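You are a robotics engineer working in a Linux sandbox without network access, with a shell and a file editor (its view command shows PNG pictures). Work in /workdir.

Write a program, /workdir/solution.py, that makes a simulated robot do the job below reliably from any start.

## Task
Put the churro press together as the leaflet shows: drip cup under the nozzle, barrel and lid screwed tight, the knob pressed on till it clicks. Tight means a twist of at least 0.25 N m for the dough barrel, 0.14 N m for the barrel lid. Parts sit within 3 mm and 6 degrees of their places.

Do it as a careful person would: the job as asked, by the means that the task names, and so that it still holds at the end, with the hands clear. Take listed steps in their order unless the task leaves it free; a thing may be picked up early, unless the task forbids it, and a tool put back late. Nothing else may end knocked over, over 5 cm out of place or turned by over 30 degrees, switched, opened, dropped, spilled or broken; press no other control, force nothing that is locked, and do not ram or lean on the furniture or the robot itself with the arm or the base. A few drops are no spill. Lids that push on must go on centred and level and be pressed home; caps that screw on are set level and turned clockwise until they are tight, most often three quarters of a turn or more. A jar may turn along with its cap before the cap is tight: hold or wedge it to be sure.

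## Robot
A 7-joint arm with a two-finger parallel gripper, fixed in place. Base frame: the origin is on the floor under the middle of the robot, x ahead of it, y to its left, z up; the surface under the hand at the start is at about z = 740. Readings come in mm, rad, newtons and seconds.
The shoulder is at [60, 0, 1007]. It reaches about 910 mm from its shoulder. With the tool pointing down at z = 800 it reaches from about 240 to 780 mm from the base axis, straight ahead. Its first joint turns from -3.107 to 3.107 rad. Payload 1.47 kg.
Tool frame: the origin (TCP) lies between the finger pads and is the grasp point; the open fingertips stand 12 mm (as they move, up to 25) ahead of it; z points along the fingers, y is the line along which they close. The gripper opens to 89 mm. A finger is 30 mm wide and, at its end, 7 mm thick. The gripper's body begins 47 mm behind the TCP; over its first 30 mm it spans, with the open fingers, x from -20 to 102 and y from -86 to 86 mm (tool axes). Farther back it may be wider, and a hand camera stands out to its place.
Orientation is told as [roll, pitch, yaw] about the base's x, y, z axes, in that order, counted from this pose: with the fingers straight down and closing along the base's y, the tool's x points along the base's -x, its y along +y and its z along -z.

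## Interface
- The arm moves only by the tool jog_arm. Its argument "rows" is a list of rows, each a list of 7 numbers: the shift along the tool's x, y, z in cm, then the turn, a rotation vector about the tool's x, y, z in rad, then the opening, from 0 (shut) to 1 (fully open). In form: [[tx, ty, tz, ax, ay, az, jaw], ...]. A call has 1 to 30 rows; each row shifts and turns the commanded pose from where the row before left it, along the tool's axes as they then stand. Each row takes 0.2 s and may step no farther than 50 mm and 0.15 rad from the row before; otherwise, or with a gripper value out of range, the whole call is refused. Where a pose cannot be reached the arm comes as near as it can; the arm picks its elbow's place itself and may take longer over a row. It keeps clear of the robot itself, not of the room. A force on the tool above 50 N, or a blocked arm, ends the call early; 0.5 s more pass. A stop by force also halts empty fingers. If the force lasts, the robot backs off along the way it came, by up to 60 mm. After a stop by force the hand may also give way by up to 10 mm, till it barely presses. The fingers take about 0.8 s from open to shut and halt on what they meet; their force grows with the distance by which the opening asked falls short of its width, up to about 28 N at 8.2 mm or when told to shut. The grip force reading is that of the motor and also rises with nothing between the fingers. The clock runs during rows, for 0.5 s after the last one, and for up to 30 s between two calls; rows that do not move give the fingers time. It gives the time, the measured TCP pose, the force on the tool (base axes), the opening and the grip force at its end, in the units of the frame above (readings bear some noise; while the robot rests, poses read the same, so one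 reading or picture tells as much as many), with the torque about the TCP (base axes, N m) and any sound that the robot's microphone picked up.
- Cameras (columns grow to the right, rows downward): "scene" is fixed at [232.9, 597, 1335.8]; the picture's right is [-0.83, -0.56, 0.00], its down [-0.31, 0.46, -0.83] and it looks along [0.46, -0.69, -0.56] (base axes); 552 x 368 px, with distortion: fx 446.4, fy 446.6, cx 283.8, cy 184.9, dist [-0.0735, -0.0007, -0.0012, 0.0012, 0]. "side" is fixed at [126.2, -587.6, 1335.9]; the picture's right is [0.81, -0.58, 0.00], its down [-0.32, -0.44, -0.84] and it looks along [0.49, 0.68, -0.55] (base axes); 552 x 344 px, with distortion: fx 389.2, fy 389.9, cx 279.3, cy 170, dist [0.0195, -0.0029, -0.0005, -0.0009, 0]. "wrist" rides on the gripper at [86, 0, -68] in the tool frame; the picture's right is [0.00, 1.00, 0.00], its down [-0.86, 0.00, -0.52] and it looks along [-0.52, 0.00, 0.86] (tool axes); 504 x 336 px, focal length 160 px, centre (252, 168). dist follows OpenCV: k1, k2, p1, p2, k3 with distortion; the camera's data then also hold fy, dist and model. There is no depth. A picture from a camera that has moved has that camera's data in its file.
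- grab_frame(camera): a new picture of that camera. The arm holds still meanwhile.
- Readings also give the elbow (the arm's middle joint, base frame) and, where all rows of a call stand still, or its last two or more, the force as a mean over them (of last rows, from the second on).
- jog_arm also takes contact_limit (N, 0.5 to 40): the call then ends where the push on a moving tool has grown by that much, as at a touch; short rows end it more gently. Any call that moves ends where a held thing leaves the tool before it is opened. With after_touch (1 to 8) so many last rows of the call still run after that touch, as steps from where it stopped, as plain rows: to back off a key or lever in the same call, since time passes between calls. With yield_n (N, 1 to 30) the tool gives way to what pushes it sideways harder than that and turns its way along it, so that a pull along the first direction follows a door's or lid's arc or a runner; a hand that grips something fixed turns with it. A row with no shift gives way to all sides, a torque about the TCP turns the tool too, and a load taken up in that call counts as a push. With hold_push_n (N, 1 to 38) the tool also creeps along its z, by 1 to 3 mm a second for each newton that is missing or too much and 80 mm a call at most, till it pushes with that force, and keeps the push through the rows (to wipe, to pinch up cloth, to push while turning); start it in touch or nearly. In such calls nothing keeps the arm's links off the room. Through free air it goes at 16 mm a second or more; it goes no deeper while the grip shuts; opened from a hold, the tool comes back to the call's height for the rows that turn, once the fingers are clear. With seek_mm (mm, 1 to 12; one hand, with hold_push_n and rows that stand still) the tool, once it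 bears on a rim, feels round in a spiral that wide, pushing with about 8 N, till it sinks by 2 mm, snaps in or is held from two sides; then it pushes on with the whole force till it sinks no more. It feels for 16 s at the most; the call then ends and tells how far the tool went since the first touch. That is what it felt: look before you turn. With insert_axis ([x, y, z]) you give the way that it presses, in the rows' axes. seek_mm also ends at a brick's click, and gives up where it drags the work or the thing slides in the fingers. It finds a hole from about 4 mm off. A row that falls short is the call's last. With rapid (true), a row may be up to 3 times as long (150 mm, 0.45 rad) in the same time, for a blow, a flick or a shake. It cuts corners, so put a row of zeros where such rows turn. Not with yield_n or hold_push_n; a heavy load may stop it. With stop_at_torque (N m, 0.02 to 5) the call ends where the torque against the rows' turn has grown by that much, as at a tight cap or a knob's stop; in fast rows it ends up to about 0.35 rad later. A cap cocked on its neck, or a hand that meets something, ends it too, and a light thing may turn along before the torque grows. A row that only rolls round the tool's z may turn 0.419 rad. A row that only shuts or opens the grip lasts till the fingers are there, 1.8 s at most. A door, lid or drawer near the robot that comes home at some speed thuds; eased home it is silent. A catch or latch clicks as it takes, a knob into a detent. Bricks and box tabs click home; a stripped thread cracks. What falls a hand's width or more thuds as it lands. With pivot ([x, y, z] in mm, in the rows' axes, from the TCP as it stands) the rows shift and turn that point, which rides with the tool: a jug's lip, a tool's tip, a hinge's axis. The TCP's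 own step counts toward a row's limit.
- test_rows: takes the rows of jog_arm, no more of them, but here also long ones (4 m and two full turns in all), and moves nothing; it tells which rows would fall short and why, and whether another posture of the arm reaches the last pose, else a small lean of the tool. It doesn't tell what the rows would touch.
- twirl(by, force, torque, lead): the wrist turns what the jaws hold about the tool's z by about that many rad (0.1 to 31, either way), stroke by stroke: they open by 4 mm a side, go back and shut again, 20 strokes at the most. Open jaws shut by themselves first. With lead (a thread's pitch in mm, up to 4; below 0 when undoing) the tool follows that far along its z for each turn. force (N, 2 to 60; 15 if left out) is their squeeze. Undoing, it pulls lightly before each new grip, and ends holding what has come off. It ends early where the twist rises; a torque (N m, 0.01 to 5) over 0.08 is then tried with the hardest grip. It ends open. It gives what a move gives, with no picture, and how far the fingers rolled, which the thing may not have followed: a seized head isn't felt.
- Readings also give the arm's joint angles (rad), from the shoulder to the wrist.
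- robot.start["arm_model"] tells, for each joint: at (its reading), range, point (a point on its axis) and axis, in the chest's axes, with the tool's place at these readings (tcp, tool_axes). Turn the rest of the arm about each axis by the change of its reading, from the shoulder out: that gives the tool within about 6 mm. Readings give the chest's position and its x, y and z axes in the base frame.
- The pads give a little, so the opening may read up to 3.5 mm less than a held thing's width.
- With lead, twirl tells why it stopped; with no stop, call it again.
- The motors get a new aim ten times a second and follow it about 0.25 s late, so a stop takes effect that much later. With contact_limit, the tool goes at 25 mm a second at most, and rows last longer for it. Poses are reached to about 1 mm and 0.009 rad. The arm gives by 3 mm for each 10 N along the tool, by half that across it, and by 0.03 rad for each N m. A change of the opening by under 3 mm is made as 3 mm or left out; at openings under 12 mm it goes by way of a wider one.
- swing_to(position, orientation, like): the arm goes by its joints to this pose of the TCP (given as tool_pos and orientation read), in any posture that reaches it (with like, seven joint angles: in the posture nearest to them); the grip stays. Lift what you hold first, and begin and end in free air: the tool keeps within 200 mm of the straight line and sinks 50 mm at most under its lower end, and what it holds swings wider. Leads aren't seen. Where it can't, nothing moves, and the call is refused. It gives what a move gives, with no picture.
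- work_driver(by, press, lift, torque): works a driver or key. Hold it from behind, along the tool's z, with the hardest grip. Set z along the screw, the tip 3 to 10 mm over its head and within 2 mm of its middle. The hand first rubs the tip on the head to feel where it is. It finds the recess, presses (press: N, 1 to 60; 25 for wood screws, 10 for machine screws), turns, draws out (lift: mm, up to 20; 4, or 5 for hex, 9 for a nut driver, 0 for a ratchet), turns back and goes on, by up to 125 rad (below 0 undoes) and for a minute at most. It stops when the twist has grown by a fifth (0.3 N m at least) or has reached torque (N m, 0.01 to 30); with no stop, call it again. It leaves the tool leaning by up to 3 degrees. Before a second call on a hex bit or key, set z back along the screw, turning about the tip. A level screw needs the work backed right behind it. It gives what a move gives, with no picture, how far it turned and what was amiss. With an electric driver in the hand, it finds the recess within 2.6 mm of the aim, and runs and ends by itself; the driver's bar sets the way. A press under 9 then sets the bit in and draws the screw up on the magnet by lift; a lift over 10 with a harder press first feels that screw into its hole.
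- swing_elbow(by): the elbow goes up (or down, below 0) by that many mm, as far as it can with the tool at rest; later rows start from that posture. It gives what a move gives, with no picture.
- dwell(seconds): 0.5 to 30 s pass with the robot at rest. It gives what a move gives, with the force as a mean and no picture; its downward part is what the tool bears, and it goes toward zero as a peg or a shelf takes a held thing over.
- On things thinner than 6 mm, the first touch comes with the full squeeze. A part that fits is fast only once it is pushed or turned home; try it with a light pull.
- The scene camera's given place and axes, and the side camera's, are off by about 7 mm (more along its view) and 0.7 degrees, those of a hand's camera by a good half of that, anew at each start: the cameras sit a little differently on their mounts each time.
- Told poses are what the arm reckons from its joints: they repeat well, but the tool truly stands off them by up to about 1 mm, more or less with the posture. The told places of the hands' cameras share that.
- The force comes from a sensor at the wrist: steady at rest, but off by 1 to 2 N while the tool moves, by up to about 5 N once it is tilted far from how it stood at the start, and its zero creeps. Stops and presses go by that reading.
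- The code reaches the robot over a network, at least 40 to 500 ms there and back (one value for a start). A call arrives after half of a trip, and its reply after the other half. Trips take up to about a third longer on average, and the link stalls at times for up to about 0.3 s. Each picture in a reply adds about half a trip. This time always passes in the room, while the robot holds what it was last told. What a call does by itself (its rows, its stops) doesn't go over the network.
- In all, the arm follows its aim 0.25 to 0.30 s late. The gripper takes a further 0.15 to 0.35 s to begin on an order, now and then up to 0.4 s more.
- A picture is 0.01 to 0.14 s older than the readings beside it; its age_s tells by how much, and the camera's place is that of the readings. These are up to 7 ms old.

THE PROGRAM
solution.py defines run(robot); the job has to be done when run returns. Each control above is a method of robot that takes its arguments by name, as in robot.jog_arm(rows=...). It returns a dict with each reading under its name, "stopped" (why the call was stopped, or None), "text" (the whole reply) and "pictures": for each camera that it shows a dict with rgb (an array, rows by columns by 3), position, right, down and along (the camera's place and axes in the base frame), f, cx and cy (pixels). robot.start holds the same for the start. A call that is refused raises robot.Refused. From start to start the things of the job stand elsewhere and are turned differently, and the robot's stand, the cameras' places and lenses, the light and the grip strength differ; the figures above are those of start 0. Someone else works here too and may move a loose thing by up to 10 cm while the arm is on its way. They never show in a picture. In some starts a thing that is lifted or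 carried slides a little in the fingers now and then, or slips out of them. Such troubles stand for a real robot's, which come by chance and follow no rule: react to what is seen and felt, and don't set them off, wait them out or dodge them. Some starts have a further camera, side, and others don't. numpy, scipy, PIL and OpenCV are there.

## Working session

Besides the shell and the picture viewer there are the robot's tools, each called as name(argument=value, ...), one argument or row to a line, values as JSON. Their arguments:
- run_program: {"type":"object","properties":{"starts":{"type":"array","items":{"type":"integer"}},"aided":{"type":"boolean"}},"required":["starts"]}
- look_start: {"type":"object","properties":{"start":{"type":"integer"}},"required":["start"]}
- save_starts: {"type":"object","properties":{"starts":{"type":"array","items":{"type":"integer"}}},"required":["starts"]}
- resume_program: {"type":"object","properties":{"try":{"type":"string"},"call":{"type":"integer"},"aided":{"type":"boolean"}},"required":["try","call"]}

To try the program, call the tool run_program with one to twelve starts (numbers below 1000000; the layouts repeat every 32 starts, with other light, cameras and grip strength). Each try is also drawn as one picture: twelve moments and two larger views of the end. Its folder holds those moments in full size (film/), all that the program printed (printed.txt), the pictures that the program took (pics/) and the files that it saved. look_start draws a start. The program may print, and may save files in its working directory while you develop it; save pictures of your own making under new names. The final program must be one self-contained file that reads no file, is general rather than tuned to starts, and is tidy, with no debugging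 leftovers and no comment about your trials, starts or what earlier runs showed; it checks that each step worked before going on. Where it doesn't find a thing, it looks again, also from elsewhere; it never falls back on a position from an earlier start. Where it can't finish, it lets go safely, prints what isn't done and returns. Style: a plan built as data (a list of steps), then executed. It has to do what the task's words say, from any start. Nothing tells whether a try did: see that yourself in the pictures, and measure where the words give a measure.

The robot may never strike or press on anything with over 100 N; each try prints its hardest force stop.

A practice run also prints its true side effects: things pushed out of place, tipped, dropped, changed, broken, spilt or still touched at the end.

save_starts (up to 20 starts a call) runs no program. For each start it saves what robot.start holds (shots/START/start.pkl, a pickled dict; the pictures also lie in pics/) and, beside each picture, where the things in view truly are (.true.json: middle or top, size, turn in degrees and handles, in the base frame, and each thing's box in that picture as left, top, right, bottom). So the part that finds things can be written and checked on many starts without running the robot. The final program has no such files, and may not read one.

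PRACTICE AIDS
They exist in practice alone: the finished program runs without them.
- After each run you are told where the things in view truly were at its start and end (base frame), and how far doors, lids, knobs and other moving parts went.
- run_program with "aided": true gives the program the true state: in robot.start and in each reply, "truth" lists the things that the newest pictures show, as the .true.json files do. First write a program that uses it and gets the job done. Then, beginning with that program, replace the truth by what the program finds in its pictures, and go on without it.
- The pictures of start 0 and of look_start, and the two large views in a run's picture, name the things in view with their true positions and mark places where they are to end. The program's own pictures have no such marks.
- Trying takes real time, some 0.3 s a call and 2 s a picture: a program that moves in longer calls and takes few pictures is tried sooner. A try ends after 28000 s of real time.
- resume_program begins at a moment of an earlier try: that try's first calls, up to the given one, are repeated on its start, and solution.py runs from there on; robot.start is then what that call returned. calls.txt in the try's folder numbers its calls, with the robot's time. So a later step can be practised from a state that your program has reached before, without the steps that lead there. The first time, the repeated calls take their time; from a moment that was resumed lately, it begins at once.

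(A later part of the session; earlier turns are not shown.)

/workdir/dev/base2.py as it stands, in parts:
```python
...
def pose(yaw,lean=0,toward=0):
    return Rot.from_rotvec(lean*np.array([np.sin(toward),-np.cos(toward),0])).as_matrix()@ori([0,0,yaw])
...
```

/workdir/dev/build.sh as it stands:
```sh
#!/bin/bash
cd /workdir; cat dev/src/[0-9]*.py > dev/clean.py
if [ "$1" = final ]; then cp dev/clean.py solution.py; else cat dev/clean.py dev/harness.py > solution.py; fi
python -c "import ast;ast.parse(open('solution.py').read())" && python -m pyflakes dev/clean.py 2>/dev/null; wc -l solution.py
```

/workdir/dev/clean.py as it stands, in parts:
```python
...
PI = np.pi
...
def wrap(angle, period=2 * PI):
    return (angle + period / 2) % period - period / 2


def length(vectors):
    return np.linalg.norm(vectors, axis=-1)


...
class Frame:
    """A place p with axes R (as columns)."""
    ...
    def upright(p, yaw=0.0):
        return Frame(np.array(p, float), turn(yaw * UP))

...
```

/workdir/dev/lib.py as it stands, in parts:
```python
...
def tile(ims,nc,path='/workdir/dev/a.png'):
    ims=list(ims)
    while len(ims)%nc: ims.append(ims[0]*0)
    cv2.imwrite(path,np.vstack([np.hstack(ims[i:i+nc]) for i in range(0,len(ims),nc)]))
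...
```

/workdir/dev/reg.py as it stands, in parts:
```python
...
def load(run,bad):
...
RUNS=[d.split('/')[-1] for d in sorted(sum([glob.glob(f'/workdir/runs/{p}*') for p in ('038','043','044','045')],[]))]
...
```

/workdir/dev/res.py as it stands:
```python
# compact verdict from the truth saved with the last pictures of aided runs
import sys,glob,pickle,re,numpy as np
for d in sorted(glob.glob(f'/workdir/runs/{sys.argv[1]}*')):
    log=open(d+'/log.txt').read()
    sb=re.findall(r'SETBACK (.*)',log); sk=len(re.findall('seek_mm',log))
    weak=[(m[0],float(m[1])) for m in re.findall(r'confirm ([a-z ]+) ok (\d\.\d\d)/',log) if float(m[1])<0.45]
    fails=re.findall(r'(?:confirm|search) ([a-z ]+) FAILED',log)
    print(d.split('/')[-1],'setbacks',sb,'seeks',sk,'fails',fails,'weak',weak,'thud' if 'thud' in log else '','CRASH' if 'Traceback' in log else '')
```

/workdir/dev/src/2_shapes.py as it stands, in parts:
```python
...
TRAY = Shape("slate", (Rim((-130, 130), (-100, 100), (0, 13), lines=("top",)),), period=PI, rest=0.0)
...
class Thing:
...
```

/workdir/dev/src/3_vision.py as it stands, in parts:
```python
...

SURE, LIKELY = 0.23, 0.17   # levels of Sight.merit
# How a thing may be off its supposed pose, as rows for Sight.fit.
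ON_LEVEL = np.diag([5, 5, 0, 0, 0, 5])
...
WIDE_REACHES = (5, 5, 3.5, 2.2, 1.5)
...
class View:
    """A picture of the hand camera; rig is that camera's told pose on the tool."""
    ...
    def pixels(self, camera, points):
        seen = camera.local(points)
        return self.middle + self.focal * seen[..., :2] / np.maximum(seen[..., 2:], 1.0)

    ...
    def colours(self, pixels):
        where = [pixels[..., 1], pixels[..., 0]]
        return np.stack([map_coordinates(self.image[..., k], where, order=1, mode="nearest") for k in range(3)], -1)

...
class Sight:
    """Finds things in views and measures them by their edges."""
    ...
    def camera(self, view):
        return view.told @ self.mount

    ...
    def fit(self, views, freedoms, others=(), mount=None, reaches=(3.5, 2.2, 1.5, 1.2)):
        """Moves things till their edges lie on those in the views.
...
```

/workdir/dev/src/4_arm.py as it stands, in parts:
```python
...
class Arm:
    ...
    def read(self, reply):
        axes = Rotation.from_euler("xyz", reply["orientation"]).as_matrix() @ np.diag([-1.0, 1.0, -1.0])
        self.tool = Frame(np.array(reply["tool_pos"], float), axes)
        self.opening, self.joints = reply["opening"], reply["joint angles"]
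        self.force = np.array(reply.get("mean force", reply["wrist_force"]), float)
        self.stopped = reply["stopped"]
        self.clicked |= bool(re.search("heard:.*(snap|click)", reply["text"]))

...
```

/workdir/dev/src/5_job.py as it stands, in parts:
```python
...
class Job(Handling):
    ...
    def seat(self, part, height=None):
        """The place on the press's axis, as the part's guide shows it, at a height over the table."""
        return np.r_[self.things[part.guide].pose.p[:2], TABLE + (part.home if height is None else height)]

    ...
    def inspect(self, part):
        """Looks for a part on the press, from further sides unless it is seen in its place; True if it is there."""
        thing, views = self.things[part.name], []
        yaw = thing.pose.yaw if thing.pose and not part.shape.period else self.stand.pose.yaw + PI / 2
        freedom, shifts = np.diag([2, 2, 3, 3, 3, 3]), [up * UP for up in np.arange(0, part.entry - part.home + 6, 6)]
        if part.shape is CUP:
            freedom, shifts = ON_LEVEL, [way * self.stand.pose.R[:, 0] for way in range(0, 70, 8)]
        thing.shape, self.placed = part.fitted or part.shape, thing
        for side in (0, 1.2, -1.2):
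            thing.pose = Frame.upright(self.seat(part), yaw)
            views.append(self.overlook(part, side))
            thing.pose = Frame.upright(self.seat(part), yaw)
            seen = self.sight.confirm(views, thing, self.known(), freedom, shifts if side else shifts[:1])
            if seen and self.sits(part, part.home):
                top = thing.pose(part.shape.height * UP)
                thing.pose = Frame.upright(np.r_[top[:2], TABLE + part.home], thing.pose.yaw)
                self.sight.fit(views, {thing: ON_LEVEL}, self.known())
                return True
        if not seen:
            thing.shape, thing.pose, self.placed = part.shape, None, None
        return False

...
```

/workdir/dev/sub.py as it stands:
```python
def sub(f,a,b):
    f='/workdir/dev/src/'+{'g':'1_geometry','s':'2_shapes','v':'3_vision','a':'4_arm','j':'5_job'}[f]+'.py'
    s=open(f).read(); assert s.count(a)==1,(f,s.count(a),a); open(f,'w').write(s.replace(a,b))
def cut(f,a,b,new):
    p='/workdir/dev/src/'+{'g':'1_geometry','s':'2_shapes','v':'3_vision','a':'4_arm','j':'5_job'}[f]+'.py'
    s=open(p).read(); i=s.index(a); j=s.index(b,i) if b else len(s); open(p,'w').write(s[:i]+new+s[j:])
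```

```bash
cd /workdir; cat > /tmp/ed.py <<'E'
exec(open('/workdir/dev/sub.py').read())
sub('v','SURE, LIKELY = 0.23, 0.17','SURE, LIKELY = 0.22, 0.17')
sub('j','''        for side in (0, 1.2, -1.2):
            thing.pose = Frame.upright(self.seat(part), yaw)''','''        for side, sure in ((0, SURE), (1.2, SURE), (-1.2, LIKELY)):
            thing.pose = Frame.upright(self.seat(part), yaw)''')
sub('j','freedom, shifts if side else shifts[:1])','freedom, shifts if side else shifts[:1], sure)')
E
python /tmp/ed.py; grep -B9 -A22 "SETBACK" runs/045_start100/log.txt | cut -c1-200; echo; grep -B2 -A3 "drip cup FAILED" runs/045_start99/log.txt | cut -c1-200; echo;  grep -B3 -A50 "SETBACK" runs/045_start97/log.txt | grep -v "jog_\|PIC"| cut -c1-200; grep "cross handle FAILED" -A3 runs/045_start97/log.txt | cut -c1-200
```

```text
     confirm cross handle ok 0.70/0.87 [ 655.2 -269.8  741.9] y-89.2 tilt0.0 d[ 0.3  1.1 -0.1] err[ 0.2  0.2 -2.1] true[655.0, -270.0, 753.0] y-89 tilt0
     confirm top knob ok 0.70/0.46 [ 722.6 -269.1  742. ] y0.0 tilt0.0 d[ 0.6  0.6 -0.2] err[ 0.6 -0.1 -1.9] true[722.0, -269.0, 756.0] y-89 tilt0
#153 jog_5  t332.9 [562.1, -313.8, 800.2] [0.003, 0.115, 2.585] F[-0.2, 0.4, -0.2] o79.9 g0.0  
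#154 PIC 39
     confirm barrel lid ok 0.71/0.84 [ 565.7 -315.   744.6] y0.0 tilt0.0 d[ 0.4 -0.4  0.7] err[-0.3 -1.   1.1] true[566.0, -314.0, 753.0] y-89 tilt0
#155 jog_2  t334.4 [563.9, -313.8, 800.4] [0.003, 0.115, 2.585] F[-0.2, 0.5, 0.0] o79.9 g0.2  
#156 jog_8 {'contact_limit': 5.0} t336.8 [563.7, -314.6, 769.3] [0.003, 0.115, 2.585] F[0.1, 0.4, 0.3] o79.9 g0.1  
#157 jog_2  t337.9 [563.6, -313.3, 769.7] [0.003, 0.115, 2.585] F[0.0, 0.5, 0.1] o79.9 g0.1  
#158 jog_1  t339.8 [563.6, -313.4, 769.6] [0.003, 0.115, 2.583] F[-0.02, 0.46, 0.13] o0.0 g21.4  
!!!! SETBACK the fingers did not close on the barrel lid
== recover barrel lid
#159 jog_1  t341.2 [563.8, -313.8, 770.4] [0.004, 0.117, 2.585] F[-0.41, -0.06, 0.9] o13.7 g0.1  
#160 jog_4  t342.7 [563.4, -313.7, 799.2] [-0.005, 0.119, 2.583] F[-0.3, 0.1, -0.5] o13.9 g0.0  
== measure_stand 
== present barrel lid
== pick barrel lid
== take barrel lid
#161 jog_2  t345.9 [563.6, -313.6, 800.7] [0.004, 0.119, 2.586] F[0.0, 0.5, -0.1] o80.4 g0.0  
#162 PIC 40
     confirm barrel lid FAILED 0.11/0.10 [ 565.5 -314.8  744. ] y-0.0 tilt0.0 d[0. 0. 0.] err[-23.5 -90.8   0.5] true[589.0, -224.0, 753.0] y-82 tilt0
#163 jog_7  t348.4 [563.2, -312.6, 870.5] [0.002, 0.119, 2.585] F[0.2, 0.2, 0.1] o80.4 g0.0  
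#164 jog_3  t351.2 [563.5, -314.5, 945.3] [0.002, 0.119, 2.586] F[0.0, 0.4, -0.2] o80.4 g0.1  
#165 PIC 41
     confirm barrel lid FAILED 0.15/0.10 [ 565.5 -314.8  744. ] y-0.0 tilt0.0 d[0. 0. 0.] err[-23.5 -90.8   0.5] true[589.0, -224.0, 753.0] y-82 tilt0
     confirm cross handle ok 0.73/0.83 [ 652.6 -272.5  741.5] y-87.6 tilt0.0 d[-2.6 -2.7 -0.4] err[ 0.6  1.5 -2.5] true[652.0, -274.0, 753.0] y-87 tilt0
     confirm top knob ok 0.74/0.51 [ 719.8 -270.5  741.6] y0.0 tilt0.0 d[-2.8 -1.4 -0.4] err[ 0.8  0.5 -2.2] true[719.0, -271.0, 756.0] y-87 tilt0
== find 
#166 jog_3  t353.1 [563.0, -314.5, 1030.6] [-0.007, 0.121, 2.585] F[0.2, 0.4, -0.1] o80.4 g0.1  
#167 jog_6  t355.1 [570.0, -190.4, 1029.6] [0.006, 0.339, -3.14] F[-0.3, 0.4, 0.1] o80.4 g0.1  
#168 jog_2  t356.7 [570.6, -189.6, 985.0] [-0.004, 0.337, 3.14] F[-0.1, 0.7, -0.1] o88.8 g0.0  
#169 PIC 42
#170 jog_2  t358.2 [569.8, -189.8, 1029.8] [-0.004, 0.339, 3.14] F[-0.3, 0.6, 0.1] o88.8 g0.1  

#19 jog_5  t55.0 [564.6, -329.6, 802.2] [0.003, 0.304, -2.509] F[-1.0, -0.5, 0.3] o78.1 g0.1  
#20 PIC 7
     confirm drip cup FAILED 0.16/0.69 [ 570.1 -324.7  745.4] y0.0 tilt0.0 d[0. 0. 0.] err[-27.9  10.3   1.4] true[598.0, -335.0, 753.0] y-91 tilt0
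#21 jog_7  t57.8 [564.9, -329.2, 872.2] [0.003, 0.304, -2.509] F[-0.9, -0.4, 0.2] o78.1 g0.1  
#22 jog_3  t59.7 [565.2, -328.0, 945.7] [0.0, 0.293, -2.51] F[-1.2, -0.4, 0.2] o78.1 g0.1  
#23 PIC 8
     confirm drip cup FAILED 0.15/0.76 [ 570.1 -324.7  745.4] y0.0 tilt0.0 d[0. 0. 0.] err[-27.9  10.3   1.4] true[598.0, -335.0, 753.0] y-91 tilt0
     confirm barrel lid ok 0.77/0.76 [ 569.8 -411.7  744.9] y-0.0 tilt0.0 d[ 0.1 -0.1 -0.1] err[-0.2  0.3  1.4] true[570.0, -412.0, 753.0] y-90 tilt0
     confirm cross handle ok 0.69/0.84 [ 660.2 -370.   744.1] y-89.9 tilt0.0 d[ 0.2 -0.  -0.7] err[0.2 0.  0.1] true[660.0, -370.0, 753.0] y-90 tilt0
     confirm top knob ok 0.71/0.45 [ 727.  -369.4  744.7] y0.0 tilt0.0 d[ 0.3  0.3 -0.2] err[0.  0.6 0.8] true[727.0, -370.0, 756.0] y-90 tilt0

     confirm barrel lid ok 0.72/0.77 0.71/0.77 0.30/0.80 0.22/0.65 0.36/0.63 0.72/0.77 [ 568.9 -312.4  768.6] y-43.0 tilt0.1 d[-0.5  0.3  0.1] err[-0.1 -0.4  0.1] true[569.0, -312.0, 778.0] y-90 tilt0
!!!! SETBACK the arm was stopped: stopped in row 6: the held thing left the tool; the commanded pose is now the measured one
== recover barrel lid
     confirm barrel lid FAILED 0.15/0.10 0.14/0.09 0.14/0.09 0.15/0.09 0.16/0.08 0.22/0.10 [ 569.4 -312.8  923.3] y-43.0 tilt0.1 d[0. 0. 0.] err[-12.5 -19.7 179.8] true[582.0, -293.0, 753.0] y-91 tilt
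== measure_stand 
== present barrel lid
== pick barrel lid
== find 
     search barrel lid ok 0.78/0.76 0.20/0.39 0.22/0.64 0.33/0.25 0.47/0.73 0.49/0.68 [ 580.7 -293.6  742.8] y-0.7 tilt0.8  err[-1.4 -0.5 -0.7] true[582.0, -293.0, 753.0] y-91 tilt0
== examine barrel lid
     study barrel lid ok 0.78/0.77 [ 581.6 -293.2  744.4] y113.7 tilt0.0 d[1.  0.4 1.6] err[-0.4 -0.2  0.9] true[582.0, -293.0, 753.0] y-91 tilt0
== take barrel lid
     confirm barrel lid ok 0.77/0.90 [ 581.9 -293.2  744. ] y113.7 tilt0.0 d[ 0.3 -0.  -0.3] err[-0.1 -0.2  0.5] true[582.0, -293.0, 753.0] y-91 tilt0
     confirm barrel lid ok 0.69/0.83 0.69/0.83 0.45/0.86 0.22/0.81 0.31/0.61 0.69/0.83 [ 581.9 -293.9  769.1] y-29.3 tilt0.7 d[ 0.1 -0.3 -0.1] err[-0.1 -0.8 -0.4] true[582.0, -293.0, 779.0] y-91 tilt1
     confirm barrel lid ok 0.75/0.84 0.75/0.84 0.48/0.86 0.23/0.84 0.34/0.64 0.75/0.84 [ 630.   -28.5 1014.8] y-3.0 tilt0.2 d[-0.4 -0.  -0.3] err[ 0.  -0.4  0.3] true[630.0, -28.0, 1024.0] y-64 tilt0
     confirm press ok 0.69/0.52 [652.4 -30.1 739.8] y179.9 tilt0.0 d[ 0.1  0.1 -0.2] err[-0.6 -0.1 -0.2] true[635.0, -30.0, 787.0] y-90 tilt0
     confirm barrel lid ok 0.73/0.83 0.74/0.83 0.50/0.85 0.22/0.83 0.28/0.64 0.74/0.83 [651.8 -30.  996.4] y-3.0 tilt0.2 d[-0.2  0.  -0.2] err[-0.2  0.  -0.1] true[652.0, -30.0, 1006.0] y-64 tilt0
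     confirm cross handle FAILED 0.13/0.01 [ 660.3 -269.1  742. ] y-90.3 tilt0.0 d[0. 0. 0.] err[78.3 -7.1 -2. ] true[582.0, -262.0, 753.0] y-88 tilt0
#213 jog_7  t486.2 [661.2, -269.1, 869.0] [0.005, -0.003, 1.562] F[-0.7, 0.5, 0.4] o44.1 g0.1  
#214 jog_3  t487.9 [660.4, -268.4, 944.7] [0.0, 0.005, 1.571] F[-0.7, 0.7, 0.5] o44.1 g0.1  
#215 PIC 56
     confirm cross handle FAILED 0.15/0.01 [ 660.3 -269.1  742. ] y-90.3 tilt0.0 d[0. 0. 0.] err[78.3 -7.1 -2. ] true[582.0, -262.0, 753.0] y-88 tilt0
     confirm top knob ok 0.61/0.60 [ 727.7 -269.2  742.1] y-0.0 tilt0.0 d[ 0.2 -0.1 -0.2] err[ 0.7  0.8 -1.8] true[727.0, -270.0, 756.0] y-90 tilt0
== find 
#216 jog_3  t489.6 [656.4, -267.3, 1030.4] [0.0, 0.005, 1.573] F[-0.7, 0.5, 0.6] o44.4 g0.0  
```

```bash
cd /workdir; dev/build.sh; python dev/mock.py '[0]' | tail -3
```

```text
1933 solution.py
0 | n166 t300 cpu10 | slid0 0.3 | lid:pick c4 l0.00
/workdir/dev/src/3_vision.py:168: RuntimeWarning: divide by zero encountered in divide
  self.gains = np.clip(TRAY_GREY / np.median(rgb, 0), 0.6, 1.7)
```

run_program(
  starts=[98,102,206,225,279,230,239,287],
  aided=true,
)

```text
start 98: the program ran to its end; ended at 554 s after 274 calls; force stops 0; side effects: none; picture: runs/051_start98/film.png
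truly, at the start (base frame, mm): press stand middle [679.0, -74.0, 787.0], turned -95.0 degrees; drip cup middle [572.0, -281.0, 753.0], turned -91.0 degrees; star nozzle middle [585.0, 205.0, 753.0], turned -90.0 degrees; sealing ring middle [585.0, 118.0, 755.0], turned -90.0 degrees; plunger middle [705.0, 115.0, 827.0], turned -90.0 degrees; cross handle middle [662.0, -328.0, 753.0], turned -91.0 degrees; dough barrel middle [705.0, 200.0, 799.0], turned -90.0 degrees; barrel lid middle [571.0, -368.0, 753.0], turned -91.0 degrees; top knob middle [729.0, -329.0, 756.0], turned -91.0 degrees
truly, at the end (base frame, mm): press stand middle [679.0, -74.0, 787.0], turned -95.0 degrees; drip cup middle [697.0, -76.0, 763.0], turned -131.0 degrees; star nozzle middle [696.0, -77.0, 809.0], turned 179.0 degrees; sealing ring middle [697.0, -76.0, 821.0], turned 176.0 degrees; plunger middle [696.0, -76.0, 907.0], turned -108.0 degrees; cross handle middle [697.0, -75.0, 973.0], turned -96.0 degrees; dough barrel middle [696.0, -76.0, 879.0], turned -136.0 degrees; barrel lid middle [696.0, -76.0, 933.0], turned -34.0 degrees; top knob middle [696.0, -76.0, 994.0], turned -101.0 degrees; grey parts tray middle [645.0, 160.0, 746.0], turned -90.0 degrees
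calls 274 pics 67 cpu 49

start 102: the program ran to its end; ended at 494 s after 252 calls; force stops 0; side effects: none; picture: runs/051_start102/film.png
truly, at the start (base frame, mm): press stand middle [678.0, -54.0, 787.0], turned 14.0 degrees; drip cup middle [572.0, -221.0, 753.0], turned -91.0 degrees; star nozzle middle [588.0, 255.0, 753.0], turned -91.0 degrees; sealing ring middle [587.0, 168.0, 755.0], turned -91.0 degrees; plunger middle [707.0, 163.0, 827.0], turned -91.0 degrees; cross handle middle [661.0, -267.0, 753.0], turned -91.0 degrees; dough barrel middle [708.0, 248.0, 799.0], turned -91.0 degrees; barrel lid middle [571.0, -308.0, 753.0], turned -91.0 degrees; top knob middle [728.0, -268.0, 756.0], turned -91.0 degrees; grey parts tray middle [648.0, 209.0, 746.0], turned -91.0 degrees
truly, at the end (base frame, mm): press stand middle [581.0, -30.0, 787.0], turned 11.0 degrees; drip cup middle [577.0, -14.0, 763.0], turned 0.0 degrees; star nozzle middle [578.0, -14.0, 809.0], turned -173.0 degrees; sealing ring middle [577.0, -13.0, 821.0], turned -180.0 degrees; plunger middle [578.0, -13.0, 907.0], turned -106.0 degrees; cross handle middle [578.0, -13.0, 973.0], turned 12.0 degrees; dough barrel middle [578.0, -13.0, 879.0], turned -136.0 degrees; barrel lid middle [578.0, -13.0, 933.0], turned -46.0 degrees; top knob middle [578.0, -13.0, 994.0], turned -103.0 degrees; grey parts tray middle [648.0, 209.0, 746.0], turned -91.0 degrees; grey spares tray middle [646.0, -267.0, 746.0], turned -91.0 degrees
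While trying to measure the stand: the stand has moved
While trying to measure the stand: the stand has moved
While trying to lay the sealing ring on the nozzle: the arm was stopped: stopped in row 2: the held thing left the tool; the commanded pose is now the measured one
calls 252 pics 60 cpu 39

start 206: the program ran to its end; ended at 603 s after 279 calls; force stops 0; side effects: none; picture: runs/051_start206/film.png
truly, at the start (base frame, mm): press stand middle [685.0, -71.0, 787.0], turned 169.0 degrees; drip cup middle [572.0, -231.0, 753.0], turned -92.0 degrees; star nozzle middle [589.0, 251.0, 753.0], turned -90.0 degrees; sealing ring middle [589.0, 164.0, 755.0], turned -90.0 degrees; plunger middle [709.0, 161.0, 827.0], turned -90.0 degrees; cross handle middle [661.0, -279.0, 753.0], turned -92.0 degrees; dough barrel middle [709.0, 246.0, 799.0], turned -90.0 degrees; barrel lid middle [569.0, -318.0, 753.0], turned -92.0 degrees; top knob middle [728.0, -281.0, 756.0], turned -92.0 degrees; grey parts tray middle [649.0, 206.0, 746.0], turned -90.0 degrees
truly, at the end (base frame, mm): press stand middle [685.0, -71.0, 787.0], turned 169.0 degrees; drip cup middle [682.0, -88.0, 763.0], turned 139.0 degrees; star nozzle middle [682.0, -88.0, 809.0], turned -155.0 degrees; sealing ring middle [682.0, -88.0, 821.0], turned 178.0 degrees; plunger middle [682.0, -88.0, 907.0], turned -112.0 degrees; cross handle middle [682.0, -88.0, 973.0], turned -11.0 degrees; dough barrel middle [682.0, -88.0, 879.0], turned -137.0 degrees; barrel lid middle [682.0, -88.0, 933.0], turned -52.0 degrees; top knob middle [682.0, -88.0, 994.0], turned -75.0 degrees; grey parts tray middle [649.0, 206.0, 746.0], turned -90.0 degrees
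While trying to screw the barrel lid tight: the arm was stopped: stopped in row 4: the held thing left the tool; the commanded pose is now the measured one
calls 279 pics 66 cpu 55

start 225: the program ran to its end; ended at 505 s after 242 calls; force stops 0; side effects: none; picture: runs/051_start225/film.png
truly, at the start (base frame, mm): press stand middle [635.0, -30.0, 787.0], turned -90.0 degrees; drip cup middle [570.0, -225.0, 753.0], turned -90.0 degrees; star nozzle middle [585.0, 255.0, 753.0], turned -90.0 degrees; sealing ring middle [585.0, 168.0, 755.0], turned -90.0 degrees; plunger middle [705.0, 165.0, 827.0], turned -90.0 degrees; cross handle middle [660.0, -270.0, 753.0], turned -90.0 degrees; dough barrel middle [705.0, 250.0, 799.0], turned -90.0 degrees; barrel lid middle [570.0, -312.0, 753.0], turned -90.0 degrees; top knob middle [727.0, -270.0, 756.0], turned -90.0 degrees; grey spares tray middle [645.0, -270.0, 746.0], turned -90.0 degrees
truly, at the end (base frame, mm): press stand middle [635.0, -30.0, 787.0], turned -90.0 degrees; drip cup middle [653.0, -31.0, 763.0], turned -119.0 degrees; star nozzle middle [653.0, -30.0, 809.0], turned -175.0 degrees; sealing ring middle [653.0, -29.0, 821.0], turned 176.0 degrees; plunger middle [653.0, -30.0, 907.0], turned -108.0 degrees; cross handle middle [653.0, -30.0, 973.0], turned -91.0 degrees; dough barrel middle [653.0, -30.0, 879.0], turned -133.0 degrees; barrel lid middle [653.0, -30.0, 933.0], turned -51.0 degrees; top knob middle [653.0, -30.0, 994.0], turned -101.0 degrees; grey parts tray middle [645.0, 210.0, 746.0], turned -90.0 degrees; grey spares tray middle [645.0, -270.0, 746.0], turned -90.0 degrees
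calls 242 pics 57 cpu 39

start 279: the program ran to its end; ended at 86 s after 38 calls; force stops 0; side effects: none; picture: runs/051_start279/film.png
truly, at the start (base frame, mm): press stand middle [712.0, 10.0, 787.0], turned 98.0 degrees; drip cup middle [570.0, -175.0, 753.0], turned -90.0 degrees; star nozzle middle [585.0, 305.0, 753.0], turned -90.0 degrees; sealing ring middle [585.0, 218.0, 755.0], turned -90.0 degrees; plunger middle [705.0, 215.0, 827.0], turned -90.0 degrees; cross handle middle [660.0, -220.0, 753.0], turned -90.0 degrees; dough barrel middle [705.0, 300.0, 799.0], turned -90.0 degrees; barrel lid middle [570.0, -262.0, 753.0], turned -90.0 degrees; top knob middle [727.0, -220.0, 756.0], turned -90.0 degrees; grey parts tray middle [645.0, 260.0, 746.0], turned -90.0 degrees
truly, at the end (base frame, mm): press stand middle [689.0, 9.0, 787.0], turned 98.0 degrees; drip cup middle [570.0, -175.0, 753.0], turned -90.0 degrees; star nozzle middle [585.0, 305.0, 753.0], turned -90.0 degrees; sealing ring middle [585.0, 218.0, 755.0], turned -90.0 degrees; plunger middle [705.0, 215.0, 827.0], turned -90.0 degrees; cross handle middle [660.0, -220.0, 753.0], turned -90.0 degrees; dough barrel middle [705.0, 300.0, 799.0], turned -90.0 degrees; barrel lid middle [570.0, -262.0, 753.0], turned -90.0 degrees; top knob middle [727.0, -220.0, 756.0], turned -90.0 degrees; grey spares tray middle [645.0, -220.0, 746.0], turned -90.0 degrees; grey parts tray middle [645.0, 260.0, 746.0], turned -90.0 degrees
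While trying to slide the drip cup under the collar: there is no room for the hand
While trying to slide the drip cup under the collar: there is no room for the hand
While trying to slide the drip cup under the collar: there is no room for the hand
While trying to slide the drip cup under the collar: there is no room for the hand
While trying to slide the drip cup under the collar: there is no room for the hand
While trying to slide the drip cup under the collar: there is no room for the hand
Not done: slide the drip cup under the collar; put the star nozzle into the collar; lay the sealing ring on the nozzle; screw the dough barrel tight; put the plunger into the barrel; screw the barrel lid tight; put the cross handle on the rod; press the top knob on till it clicks
calls 38 pics 10 cpu 16

start 230: the program ran to its end; ended at 574 s after 240 calls; force stops 0; side effects: none; picture: runs/051_start230/film.png
truly, at the start (base frame, mm): press stand middle [678.0, -54.0, 787.0], turned 14.0 degrees; drip cup middle [572.0, -221.0, 753.0], turned -91.0 degrees; star nozzle middle [588.0, 255.0, 753.0], turned -91.0 degrees; sealing ring middle [587.0, 168.0, 755.0], turned -91.0 degrees; plunger middle [707.0, 164.0, 827.0], turned -91.0 degrees; cross handle middle [661.0, -267.0, 753.0], turned -91.0 degrees; dough barrel middle [708.0, 249.0, 799.0], turned -91.0 degrees; barrel lid middle [571.0, -308.0, 753.0], turned -91.0 degrees; top knob middle [728.0, -268.0, 756.0], turned -91.0 degrees; grey parts tray middle [648.0, 210.0, 746.0], turned -91.0 degrees
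truly, at the end (base frame, mm): press stand middle [678.0, -54.0, 787.0], turned 14.0 degrees; drip cup middle [674.0, -37.0, 763.0], turned -115.0 degrees; star nozzle middle [674.0, -38.0, 809.0], turned -177.0 degrees; sealing ring middle [675.0, -37.0, 821.0], turned 177.0 degrees; plunger middle [674.0, -37.0, 907.0], turned -109.0 degrees; cross handle middle [673.0, -37.0, 973.0], turned 12.0 degrees; dough barrel middle [674.0, -37.0, 879.0], turned -138.0 degrees; barrel lid middle [674.0, -37.0, 933.0], turned -54.0 degrees; top knob middle [674.0, -37.0, 994.0], turned -95.0 degrees; grey parts tray middle [648.0, 209.0, 746.0], turned -91.0 degrees; grey spares tray middle [646.0, -267.0, 746.0], turned -91.0 degrees
calls 240 pics 58 cpu 38

start 239: the program ran to its end; ended at 613 s after 287 calls; force stops 0; side effects: none; picture: runs/051_start239/film.png
truly, at the start (base frame, mm): press stand middle [635.0, -30.0, 787.0], turned -90.0 degrees; drip cup middle [565.0, -230.0, 753.0], turned -89.0 degrees; star nozzle middle [585.0, 255.0, 753.0], turned -90.0 degrees; sealing ring middle [585.0, 168.0, 755.0], turned -90.0 degrees; plunger middle [705.0, 165.0, 827.0], turned -90.0 degrees; cross handle middle [656.0, -273.0, 753.0], turned -89.0 degrees; dough barrel middle [705.0, 250.0, 799.0], turned -90.0 degrees; barrel lid middle [566.0, -317.0, 753.0], turned -89.0 degrees; top knob middle [723.0, -272.0, 756.0], turned -89.0 degrees; grey spares tray middle [641.0, -274.0, 746.0], turned -89.0 degrees
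truly, at the end (base frame, mm): press stand middle [635.0, -30.0, 787.0], turned -90.0 degrees; drip cup middle [653.0, -30.0, 763.0], turned -122.0 degrees; star nozzle middle [653.0, -30.0, 809.0], turned 171.0 degrees; sealing ring middle [654.0, -30.0, 821.0], turned 176.0 degrees; plunger middle [653.0, -30.0, 907.0], turned -108.0 degrees; cross handle middle [653.0, -31.0, 973.0], turned -91.0 degrees; dough barrel middle [653.0, -30.0, 879.0], turned -137.0 degrees; barrel lid middle [653.0, -30.0, 933.0], turned -56.0 degrees; top knob middle [653.0, -30.0, 994.0], turned -89.0 degrees; grey parts tray middle [645.0, 210.0, 746.0], turned -90.0 degrees; grey spares tray middle [641.0, -274.0, 746.0], turned -89.0 degrees
While trying to lay the sealing ring on the nozzle: the sealing ring did not come up with the hand
calls 287 pics 75 cpu 59

start 287: the program ran to its end; ended at 576 s after 267 calls; force stops 0; side effects: none; picture: runs/051_start287/film.png
truly, at the start (base frame, mm): press stand middle [689.0, -97.0, 787.0], turned -111.0 degrees; drip cup middle [570.0, -275.0, 753.0], turned -90.0 degrees; star nozzle middle [583.0, 202.0, 753.0], turned -89.0 degrees; sealing ring middle [584.0, 115.0, 755.0], turned -89.0 degrees; plunger middle [704.0, 113.0, 827.0], turned -89.0 degrees; cross handle middle [660.0, -320.0, 753.0], turned -90.0 degrees; dough barrel middle [703.0, 198.0, 799.0], turned -89.0 degrees; barrel lid middle [570.0, -362.0, 753.0], turned -90.0 degrees; top knob middle [727.0, -320.0, 756.0], turned -90.0 degrees; grey spares tray middle [645.0, -320.0, 746.0], turned -90.0 degrees
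truly, at the end (base frame, mm): press stand middle [689.0, -97.0, 787.0], turned -111.0 degrees; drip cup middle [705.0, -103.0, 763.0], turned -101.0 degrees; star nozzle middle [706.0, -103.0, 809.0], turned 172.0 degrees; sealing ring middle [705.0, -104.0, 821.0], turned 171.0 degrees; plunger middle [706.0, -103.0, 907.0], turned -109.0 degrees; cross handle middle [706.0, -103.0, 973.0], turned 70.0 degrees; dough barrel middle [705.0, -103.0, 879.0], turned -135.0 degrees; barrel lid middle [705.0, -103.0, 933.0], turned -56.0 degrees; top knob middle [706.0, -103.0, 994.0], turned -96.0 degrees; grey parts tray middle [644.0, 158.0, 746.0], turned -89.0 degrees
calls 267 pics 66 cpu 54
```

```bash
cd /workdir; python dev/res.py 051 | cut -c1-330; cut -c1-200 runs/051_start279/log.txt | tail -75
```

```text
051_start102 setbacks ['the stand has moved', 'the stand has moved', 'the arm was stopped: stopped in row 2: the held thing left the tool; the commanded pose is now the measured one'] seeks 0 fails ['press', 'press'] weak [('press', 0.43), ('press', 0.42), ('press', 0.44), ('drip cup', 0.28), ('drip cup', 0.29), ('star nozzle', 
051_start206 setbacks ['the arm was stopped: stopped in row 4: the held thing left the tool; the commanded pose is now the measured one'] seeks 1 fails [] weak [('drip cup', 0.36), ('drip cup', 0.31), ('star nozzle', 0.41), ('sealing ring', 0.35), ('sealing ring', 0.37), ('dough barrel', 0.39), ('dough barrel', 0.37), ('dough ba
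051_start225 setbacks [] seeks 0 fails [] weak [('press', 0.44), ('sealing ring', 0.32), ('sealing ring', 0.39), ('dough barrel', 0.39), ('dough barrel', 0.4), ('dough barrel', 0.42), ('press', 0.35), ('press', 0.4), ('plunger', 0.4), ('press', 0.36), ('press', 0.35), ('press', 0.34), ('press', 0.31), ('top knob', 0.31), ('top k
051_start230 setbacks [] seeks 1 fails [] weak []  
051_start239 setbacks ['the sealing ring did not come up with the hand'] seeks 0 fails ['sealing ring', 'sealing ring', 'cross handle', 'cross handle'] weak [('press', 0.43), ('drip cup', 0.43), ('drip cup', 0.38), ('star nozzle', 0.41), ('sealing ring', 0.36), ('sealing ring', 0.37), ('dough barrel', 0.44), ('dough barrel', 0.4
051_start279 setbacks ['there is no room for the hand', 'there is no room for the hand', 'there is no room for the hand', 'there is no room for the hand', 'there is no room for the hand', 'there is no room for the hand'] seeks 0 fails [] weak []  
051_start287 setbacks [] seeks 0 fails ['cross handle', 'cross handle'] weak [('press', 0.42), ('sealing ring', 0.43), ('sealing ring', 0.34), ('sealing ring', 0.36), ('dough barrel', 0.41), ('dough barrel', 0.41), ('press', 0.44), ('press', 0.44), ('plunger', 0.39), ('press', 0.31), ('plunger', 0.39), ('press', 0.36), ('plunger
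051_start98 setbacks [] seeks 1 fails ['cross handle', 'cross handle'] weak [('top knob', 0.35)]  
     search barrel lid ok 0.55/0.76 0.09/0.94 0.49/0.15 0.09/0.44 [ 571.5 -261.6  745.8] y0.0 tilt0.0  err[1.5 0.4 2.3] true[570.0, -262.0, 753.0] y-90 tilt0
     search drip cup ok 0.55/0.81 0.13/0.53 0.32/0.21 0.13/0.52 0.13/0.61 [ 571.4 -174.4  745.6] y-0.0 tilt0.0  err[1.4 0.6 1.6] true[570.0, -175.0, 753.0] y-90 tilt0
     search star nozzle ok 0.59/0.65 0.27/0.14 0.57/0.15 0.14/0.32 [586.2 304.7 743.4] y0.0 tilt0.0  err[ 1.2 -0.3 -0.6] true[585.0, 305.0, 753.0] y-90 tilt0
     search sealing ring ok 0.57/0.55 0.24/0.08 0.06/0.16 [586.4 217.8 751.6] y0.0 tilt0.0  err[ 1.4 -0.2 -0.4] true[585.0, 218.0, 755.0] y-90 tilt0
     search top knob ok 0.65/0.49 0.66/0.49 0.21/0.23 [ 729.4 -221.6  744.5] y-0.0 tilt0.0  err[ 2.4 -1.6  0.6] true[727.0, -220.0, 756.0] y-90 tilt0
     search plunger ok 0.44/0.86 0.18/0.66 [706.  214.9 745.7] y-0.0 tilt0.0  err[ 1.  -0.1  1.7] true[705.0, 215.0, 827.0] y-90 tilt0
#8 jog_14  t27.5 [696.7, -17.8, 986.4] [-0.002, 0.005, 1.658] F[0.0, 0.1, -0.3] o88.8 g0.0  
#9 jog_4  t29.1 [696.6, -17.0, 886.3] [0.002, 0.0, 1.651] F[0.1, 0.2, 0.0] o88.8 g0.1  
#10 PIC 3
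     confirm press ok 0.51/0.78 [694.3   7.6 739. ] y8.3 tilt0.0 d[ 0.   0.3 -1.6] err[ 0.2  0.2 -1. ] true[712.0, 10.0, 787.0] y98 tilt0
#11 jog_14  t33.3 [719.3, 7.1, 886.7] [-0.005, 0.004, -3.129] F[0.0, 0.0, -0.2] o88.8 g0.1  
#12 PIC 4
     confirm press ok 0.53/0.71 [694.5   7.3 739.9] y7.8 tilt0.0 d[ 0.1 -0.3 -0.1] err[ 0.3 -0.3 -0.1] true[712.0, 10.0, 787.0] y98 tilt0
#13 jog_14  t37.5 [696.5, 32.4, 887.2] [0.0, 0.002, -1.628] F[0.1, 0.1, -0.2] o88.8 g0.1  
#14 PIC 5
     confirm press ok 0.54/0.74 [693.8   7.6 740.2] y7.8 tilt0.0 d[-0.7  0.3  0.2] err[-0.4  0.1  0.2] true[712.0, 10.0, 787.0] y98 tilt0
     confirm press ok 0.52/0.75 [694.1   7.1 739.6] y7.9 tilt0.0 d[ 0.3 -0.5 -0.4] err[-0.1 -0.4 -0.4] true[712.0, 10.0, 787.0] y98 tilt0
#15 jog_26  t44.6 [693.9, 7.5, 862.2] [0.002, -0.005, 1.709] F[0.1, 0.2, 0.0] o88.8 g0.1  
#16 PIC 6
     confirm press ok 0.58/0.76 [694.3   7.3 739.4] y7.9 tilt0.0 d[ 0.2  0.3 -0.6] err[ 0.1 -0.2 -0.6] true[712.0, 10.0, 787.0] y98 tilt0
#17 jog_9 {'contact_limit': 5.0} t47.7 [694.9, 6.6, 827.5] [0.004, -0.005, 1.709] F[0.0, 0.0, 0.1] o88.8 g0.0  
#18 jog_1  t50.0 [694.4, 6.4, 828.0] [0.004, -0.005, 1.709] F[-0.44, 0.12, 0.41] o66.0 g27.5  
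#19 jog_10  t52.8 [671.5, 6.4, 828.2] [-0.007, 0.002, 1.709] F[6.4, 0.5, 0.1] o66.0 g27.8  
#20 jog_1  t54.8 [671.2, 6.4, 828.3] [-0.003, 0.002, 1.709] F[0.24, 0.34, 0.0] o88.8 g0.0  
#21 jog_5  t56.7 [669.7, 6.6, 875.1] [-0.005, 0.002, 1.709] F[0.1, 0.2, 0.0] o88.8 g0.2  
== measure_stand 
#22 jog_2  t57.9 [671.0, -18.6, 885.3] [0.004, -0.002, 1.649] F[0.1, 0.4, 0.0] o88.8 g0.0  
#23 PIC 7
     confirm press ok 0.49/0.79 [670.6   8.2 738.4] y8.7 tilt0.0 d[ 1.5  1.5 -1.6] err[-0.6  1.9 -1.6] true[689.0, 9.0, 787.0] y98 tilt0
#24 jog_14  t62.1 [694.7, 6.9, 887.0] [0.0, 0.0, -3.126] F[0.2, 0.4, -0.1] o88.8 g0.1  
#25 PIC 8
     confirm press ok 0.53/0.69 [671.1   6.2 739.7] y8.3 tilt0.0 d[ 0.5 -1.9 -0.3] err[-0.1 -0.2 -0.3] true[689.0, 9.0, 787.0] y98 tilt0
#26 jog_14  t66.3 [670.2, 31.2, 885.8] [0.0, -0.002, -1.63] F[0.2, 0.2, 0.0] o88.8 g0.1  
#27 PIC 9
     confirm press ok 0.53/0.72 [671.1   6.5 740.2] y8.4 tilt0.0 d[0.1 0.3 0.2] err[-0.1  0.2  0.2] true[689.0, 9.0, 787.0] y98 tilt0
     confirm press ok 0.52/0.71 [671.    6.3 739.8] y8.4 tilt0.0 d[-0.1 -0.3 -0.2] err[-0.2 -0.1 -0.2] true[689.0, 9.0, 787.0] y98 tilt0
== pick drip cup
== take drip cup
!!!! SETBACK there is no room for the hand
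== recover drip cup
#28 jog_1  t68.5 [670.3, 31.1, 885.8] [0.0, -0.004, -1.632] F[0.16, 0.17, 0.03] o88.8 g0.1  
#29 jog_4  t70.1 [670.8, 31.5, 915.9] [0.0, -0.002, -1.632] F[0.0, 0.2, -0.2] o88.8 g0.0  
== measure_stand 
== pick drip cup
== take drip cup
!!!! SETBACK there is no room for the hand
== recover drip cup
#30 jog_1  t71.4 [670.9, 31.4, 915.6] [0.0, -0.004, -1.632] F[0.0, 0.23, -0.19] o88.8 g0.0  
#31 jog_4  t73.1 [670.6, 31.1, 945.3] [0.0, -0.002, -1.63] F[0.2, 0.2, -0.1] o88.8 g0.2  
== measure_stand 
== pick drip cup
== take drip cup
!!!! SETBACK there is no room for the hand
== recover drip cup
#32 jog_1  t74.4 [670.6, 30.9, 945.2] [0.0, -0.004, -1.632] F[0.22, 0.26, -0.1] o88.8 g0.1  
#33 jog_4  t76.0 [670.7, 31.5, 975.4] [0.0, -0.004, -1.63] F[0.2, 0.2, -0.3] o88.8 g0.1  
== measure_stand 
== pick drip cup
== take drip cup
!!!! SETBACK there is no room for the hand
== recover drip cup
#34 jog_1  t77.2 [670.8, 31.3, 975.3] [0.0, -0.004, -1.632] F[0.09, 0.23, -0.24] o88.8 g0.1  
#35 jog_4  t78.9 [671.0, 31.1, 1005.5] [0.0, -0.002, -1.632] F[0.2, 0.3, -0.3] o88.8 g0.1  
== measure_stand 
== pick drip cup
== take drip cup
!!!! SETBACK there is no room for the hand
== recover drip cup
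#36 jog_1  t80.2 [670.9, 31.0, 1005.3] [0.0, -0.002, -1.632] F[0.19, 0.21, -0.27] o88.8 g0.1  
#37 jog_4  t82.0 [670.8, 31.0, 1034.8] [0.0, -0.004, -1.632] F[0.1, 0.0, -0.1] o88.8 g0.0  
== measure_stand 
== pick drip cup
== take drip cup
!!!! SETBACK there is no room for the hand
#38 jog_14  t86.1 [480.0, -0.0, 1060.1] [-0.005, 0.0, -3.138] F[0.1, 0.4, -0.2] o88.8 g0.0  
```

```bash
cd /workdir; cat dev/mock.py | cut -c1-220; cat > /tmp/v.py <<'E'
exec(open('/workdir/dev/reg.py').read().split("if __name__=='__main__':\n    from")[0])
E0,E1=[],[]
for run in RUNS[::2]+['051_start279']:
    d=f'/workdir/runs/{run}/'; S3=pickle.load(open(d+'shots.pkl','rb'))[:3]; V=[View(s['pictures']['wrist'],Frame(*s['rig']),88.7) for s in S3]
    tr={t['name']:t for s in S3 for t in s['truth'] if 'tray' in t['name']}
    st=pickle.load(open(d+'states.pkl','rb')); st=next(v for v in st.values() if v['trays'] and v['leaflet']); S=Sight(); S.mount=Frame(*st['mount'])
    for t in st['trays']:
        T=Thing('tray',TRAY,Frame(*t)); c=min(tr.values(),key=lambda x:length(np.array(x['centre'][:2])-T.pose.p[:2]),default=None)
        if c is None or length(np.array(c['centre'][:2])-T.pose.p[:2])>50: continue
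        e=lambda:np.r_[T.pose.p[:2]-c['centre'][:2],np.degrees(wrap(T.pose.yaw-np.radians(c['yaw'])-PI/2,PI))]
        a=e(); S.fit(V,{T:ON_LEVEL},reaches=WIDE_REACHES); E0.append(a); E1.append(e())
        if '279' in run: print(a,e())
for E in (E0,E1): E=np.array(E); print(len(E),E.mean(0),E.std(0),np.abs(E).max(0))
E
python /tmp/v.py
```

```text
# kinematic stand-in: checks the planning on all layouts, with true poses in place of vision
exec(open('/workdir/dev/lib.py').read())
def layout(s):
    T={}
    for f in glob.glob(f'/workdir/shots/{s}/pics/*.true.json'):
        for t in json.load(open(f))['things']: T[t['name']]=t
    return T
def complete(s):
    T=layout(s)
    for n,t in layout(s+32).items(): T.setdefault(n,t)
    for tray,part,off in (('grey spares tray','cross handle',(-15,0,0)),('grey parts tray','dough barrel',(-60,-40,0))):
        t=T[part]; T.setdefault(tray,{'name':tray,'yaw':t['yaw'],'centre':Frame.upright(t['centre'],np.radians(t['yaw']+90))(off)})
    T.setdefault('churro press leaflet',{'name':'l','yaw':-90,'centre':[900,(T['grey spares tray']['centre'][1]+T['grey parts tray']['centre'][1])/2+30,873]})
    return T
class Mock:
    Refused=RuntimeError
    def __init__(s,k):
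        s.start=pickle.load(open(f'/workdir/shots/{k}/start.pkl','rb')); s.T=toolof(s.start); s.rig=s.T.inverse()@camera_frame(s.start['pictures']['wrist']); s.o=88.7; s.n=0; s.width=0; s.t=0; s.f=0; s.slack=99
    def rep(s,**k):
        s.n+=1; f=np.arctan2(s.T.R[0,1],-s.T.R[1,1]); s.f+=wrap(f-s.f); az=azimuth(s.T.p)
        return {'tool_pos':s.T.p.tolist(),'orientation':Rotation.from_matrix(s.T.R@np.diag([-1.,1,-1])).as_euler('xyz').tolist(),'opening':s.o,'joint angles':[az,0,0,0,0,0,az-s.f],'wrist_force':[0,0,0],'text':'heard: sna
    def swing_to(s,position,**k): s.T=Stance(np.array(position),0).frame; return s.rep()
    def jog_arm(s,rows,**k):
        for r in rows:
            assert length(np.array(r[:3]))<=5 and length(np.array(r[3:6]))<=.15 and 0<=r[6]<=1,r
            s.T=s.T@Frame(np.array(r[:3])*10,turn(np.array(r[3:6]))); s.o=max(r[6]*88.7,s.width); s.t+=.2; s.f+=wrap(np.arctan2(s.T.R[0,1],-s.T.R[1,1])-s.f)
        s.t+=.8
        if getattr(s,'touch',0) and 'contact_limit' in k and s.o<1: return s.rep(stopped='as much as was asked')
        return s.rep()
    def twirl(s,**k): s.o=74; return s.rep(stopped='torque')
    def grab_frame(s,camera):
        c=s.T@s.rig; return {'pictures':{'wrist':{'rgb':np.zeros((336,504,3),'u1'),'position':c.p,'right':c.R[:,0],'down':c.R[:,1],'along':c.R[:,2],'f':160,'cx':252,'cy':168}}}
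def mock_run(k,move=None,verbose=False,upto=99):
    T=complete(k); TT=true_things(T.values()); TT['stand']=TT.pop('press stand'); r=Mock(k); notes=[]
    if move: move(TT)
    job=Job(r,[s.part for s in PLAN if s.part]); S=job.sight
    def search(views,thing,others,area,fallen=False,barred=()): thing.pose=TT[thing.name].pose; return True
    def guesses(views,shape,*a):
        if shape is TRAY: return [Frame.upright((*t['centre'][:2],740),np.radians(t['yaw']+90)) for n,t in T.items() if 'tray' in n]
        t=T['churro press leaflet']; y=np.radians(t['yaw']+90); return [Frame.upright(np.r_[t['centre'][:2],740]-98*heading(y),y)]
    S.search=search; S.guesses=guesses; S.blot=lambda *a:None; S.study=lambda *a:True; S.confirm=lambda *a,**k:True; S.fit=lambda *a,**k:None; S.find_mount=lambda v:None; S.merit=lambda *a:1; S.support=lambda *a:1
    ro=job.roomiest; cur=['']
    def roomiest(options,opening,ignore=(),facing=0.0):
        st=ro(options,opening,ignore,facing); c=job.clearance(st,opening,ignore).min()
        if len(st)==2:
            r.width=66 if job.stand in ignore else [p.part.width for p in PLAN if p.part and p.part.name==ignore[0].name][0]
            if job.stand not in ignore and ignore[0].shape is RING: r.width=0
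        if c<(12 if cur[0] not in('cup','lid') else 4): notes.append(f"{cur[0]}:{'pick' if len(st)==2 else 'at'} c{c:.0f} l{st[0].lean:.2f}")
        return st
    job.roomiest=roomiest; lg=job.let_go
    def let_go(*a,**k): lg(*a,**k); r.width=0
    job.let_go=let_go
    gr=job.arm.grip
    def grip(o):
        if o>0 and r.width==66: r.width=0
        gr(o)
    job.arm.grip=grip
    for step in PLAN[:upto]:
        cur[0]=step.part.name.split()[-1] if step.part else step.what.split()[0]
        try:
            r.touch=step.skill is Job.snap_on
            step.skill(job,*[step.part]*bool(step.part))
            if step.skill is Job.slide_in: notes.append(f"slid{length(job.stand.pose.p-TT['stand'].pose.p):.0f} {(job.cup_style(step.part) or [0,[0]])[1][-1]}")
        except Setback as e: notes.append(f'FAIL {step.what}: {e}'); break
    else:
        if upto==99: job.withdraw()
    return job,r,list(dict.fromkeys(notes))
if __name__=='__main__':
    for k in eval(sys.argv[1]):
        t0=time.time()
        try: job,r,notes=mock_run(k); print(k,f'n{r.n} t{r.t:.0f} cpu{time.time()-t0:.0f}',*notes,sep=' | ')
        except KeyError as e: print(k,'missing',e)
[5.   2.   1.06] [1.83 3.48 0.04]
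[ 2.   -1.    1.06] [ 2.01 -1.87  0.87]
34 [ 0.56  0.35 -0.18] [2.37 2.44 0.83] [5.   5.   1.06]
34 [-1.49  0.9   0.26] [2.65 2.68 0.5 ] [5.83 5.48 1.45]
```

```bash
cd /workdir; cat > /tmp/v.py <<'E'
exec(open('/workdir/dev/reg.py').read().split("if __name__=='__main__':\n    from")[0])
ims=[]
for run in ['051_start279','045_start98','044_start31']:
    d=f'/workdir/runs/{run}/'; S3=pickle.load(open(d+'shots.pkl','rb')); V=[View(s['pictures']['wrist'],Frame(*s['rig']),88.7) for s in S3[:3]]
    tr={t['name']:t for s in S3 for t in s['truth'] if 'tray' in t['name']}
    st=pickle.load(open(d+'states.pkl','rb')); st=[v for v in st.values() if v['trays'] and v['leaflet']][-1]; S=Sight(); S.mount=Frame(*st['mount'])
    c=list(tr.values())[0]; print({k:c[k] for k in c if k!='box'})
    P=Frame.upright((*c['centre'][:2],740),np.radians(c['yaw'])+PI/2)
    g=np.stack(np.meshgrid(np.arange(-150,150,.7),np.arange(-120,120,.7),[13],indexing='ij'),-1)[:,:,0]
    for v in (V[0],V[2]) if 0 else V:
        im=np.ascontiguousarray(v.colours(v.pixels(S.camera(v),P(g)))[...,::-1].clip(0,255).astype('u1'))
        cv2.rectangle(im,(int(20/.7),int(20/.7)),(int(220/.7),int(280/.7)),(255,0,255),1); ims.append(im)
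tile(ims,3)
E
python /tmp/v.py
```

```text
{'name': 'grey spares tray', 'centre': [645.0, -220.0, 746.0], 'size': [200.0, 260.0, 13.0], 'yaw': -90.0, 'tilt': 0, 'foot_top_z': [740.0, 753.0]}
{'name': 'grey spares tray', 'centre': [647.0, -327.0, 746.0], 'size': [200.0, 260.0, 13.0], 'yaw': -91.0, 'tilt': 0, 'foot_top_z': [740.0, 753.0]}
{'name': 'grey spares tray', 'centre': [645.0, -320.0, 746.0], 'size': [200.0, 260.0, 13.0], 'yaw': -90.0, 'tilt': 0, 'foot_top_z': [740.0, 753.0]}
```

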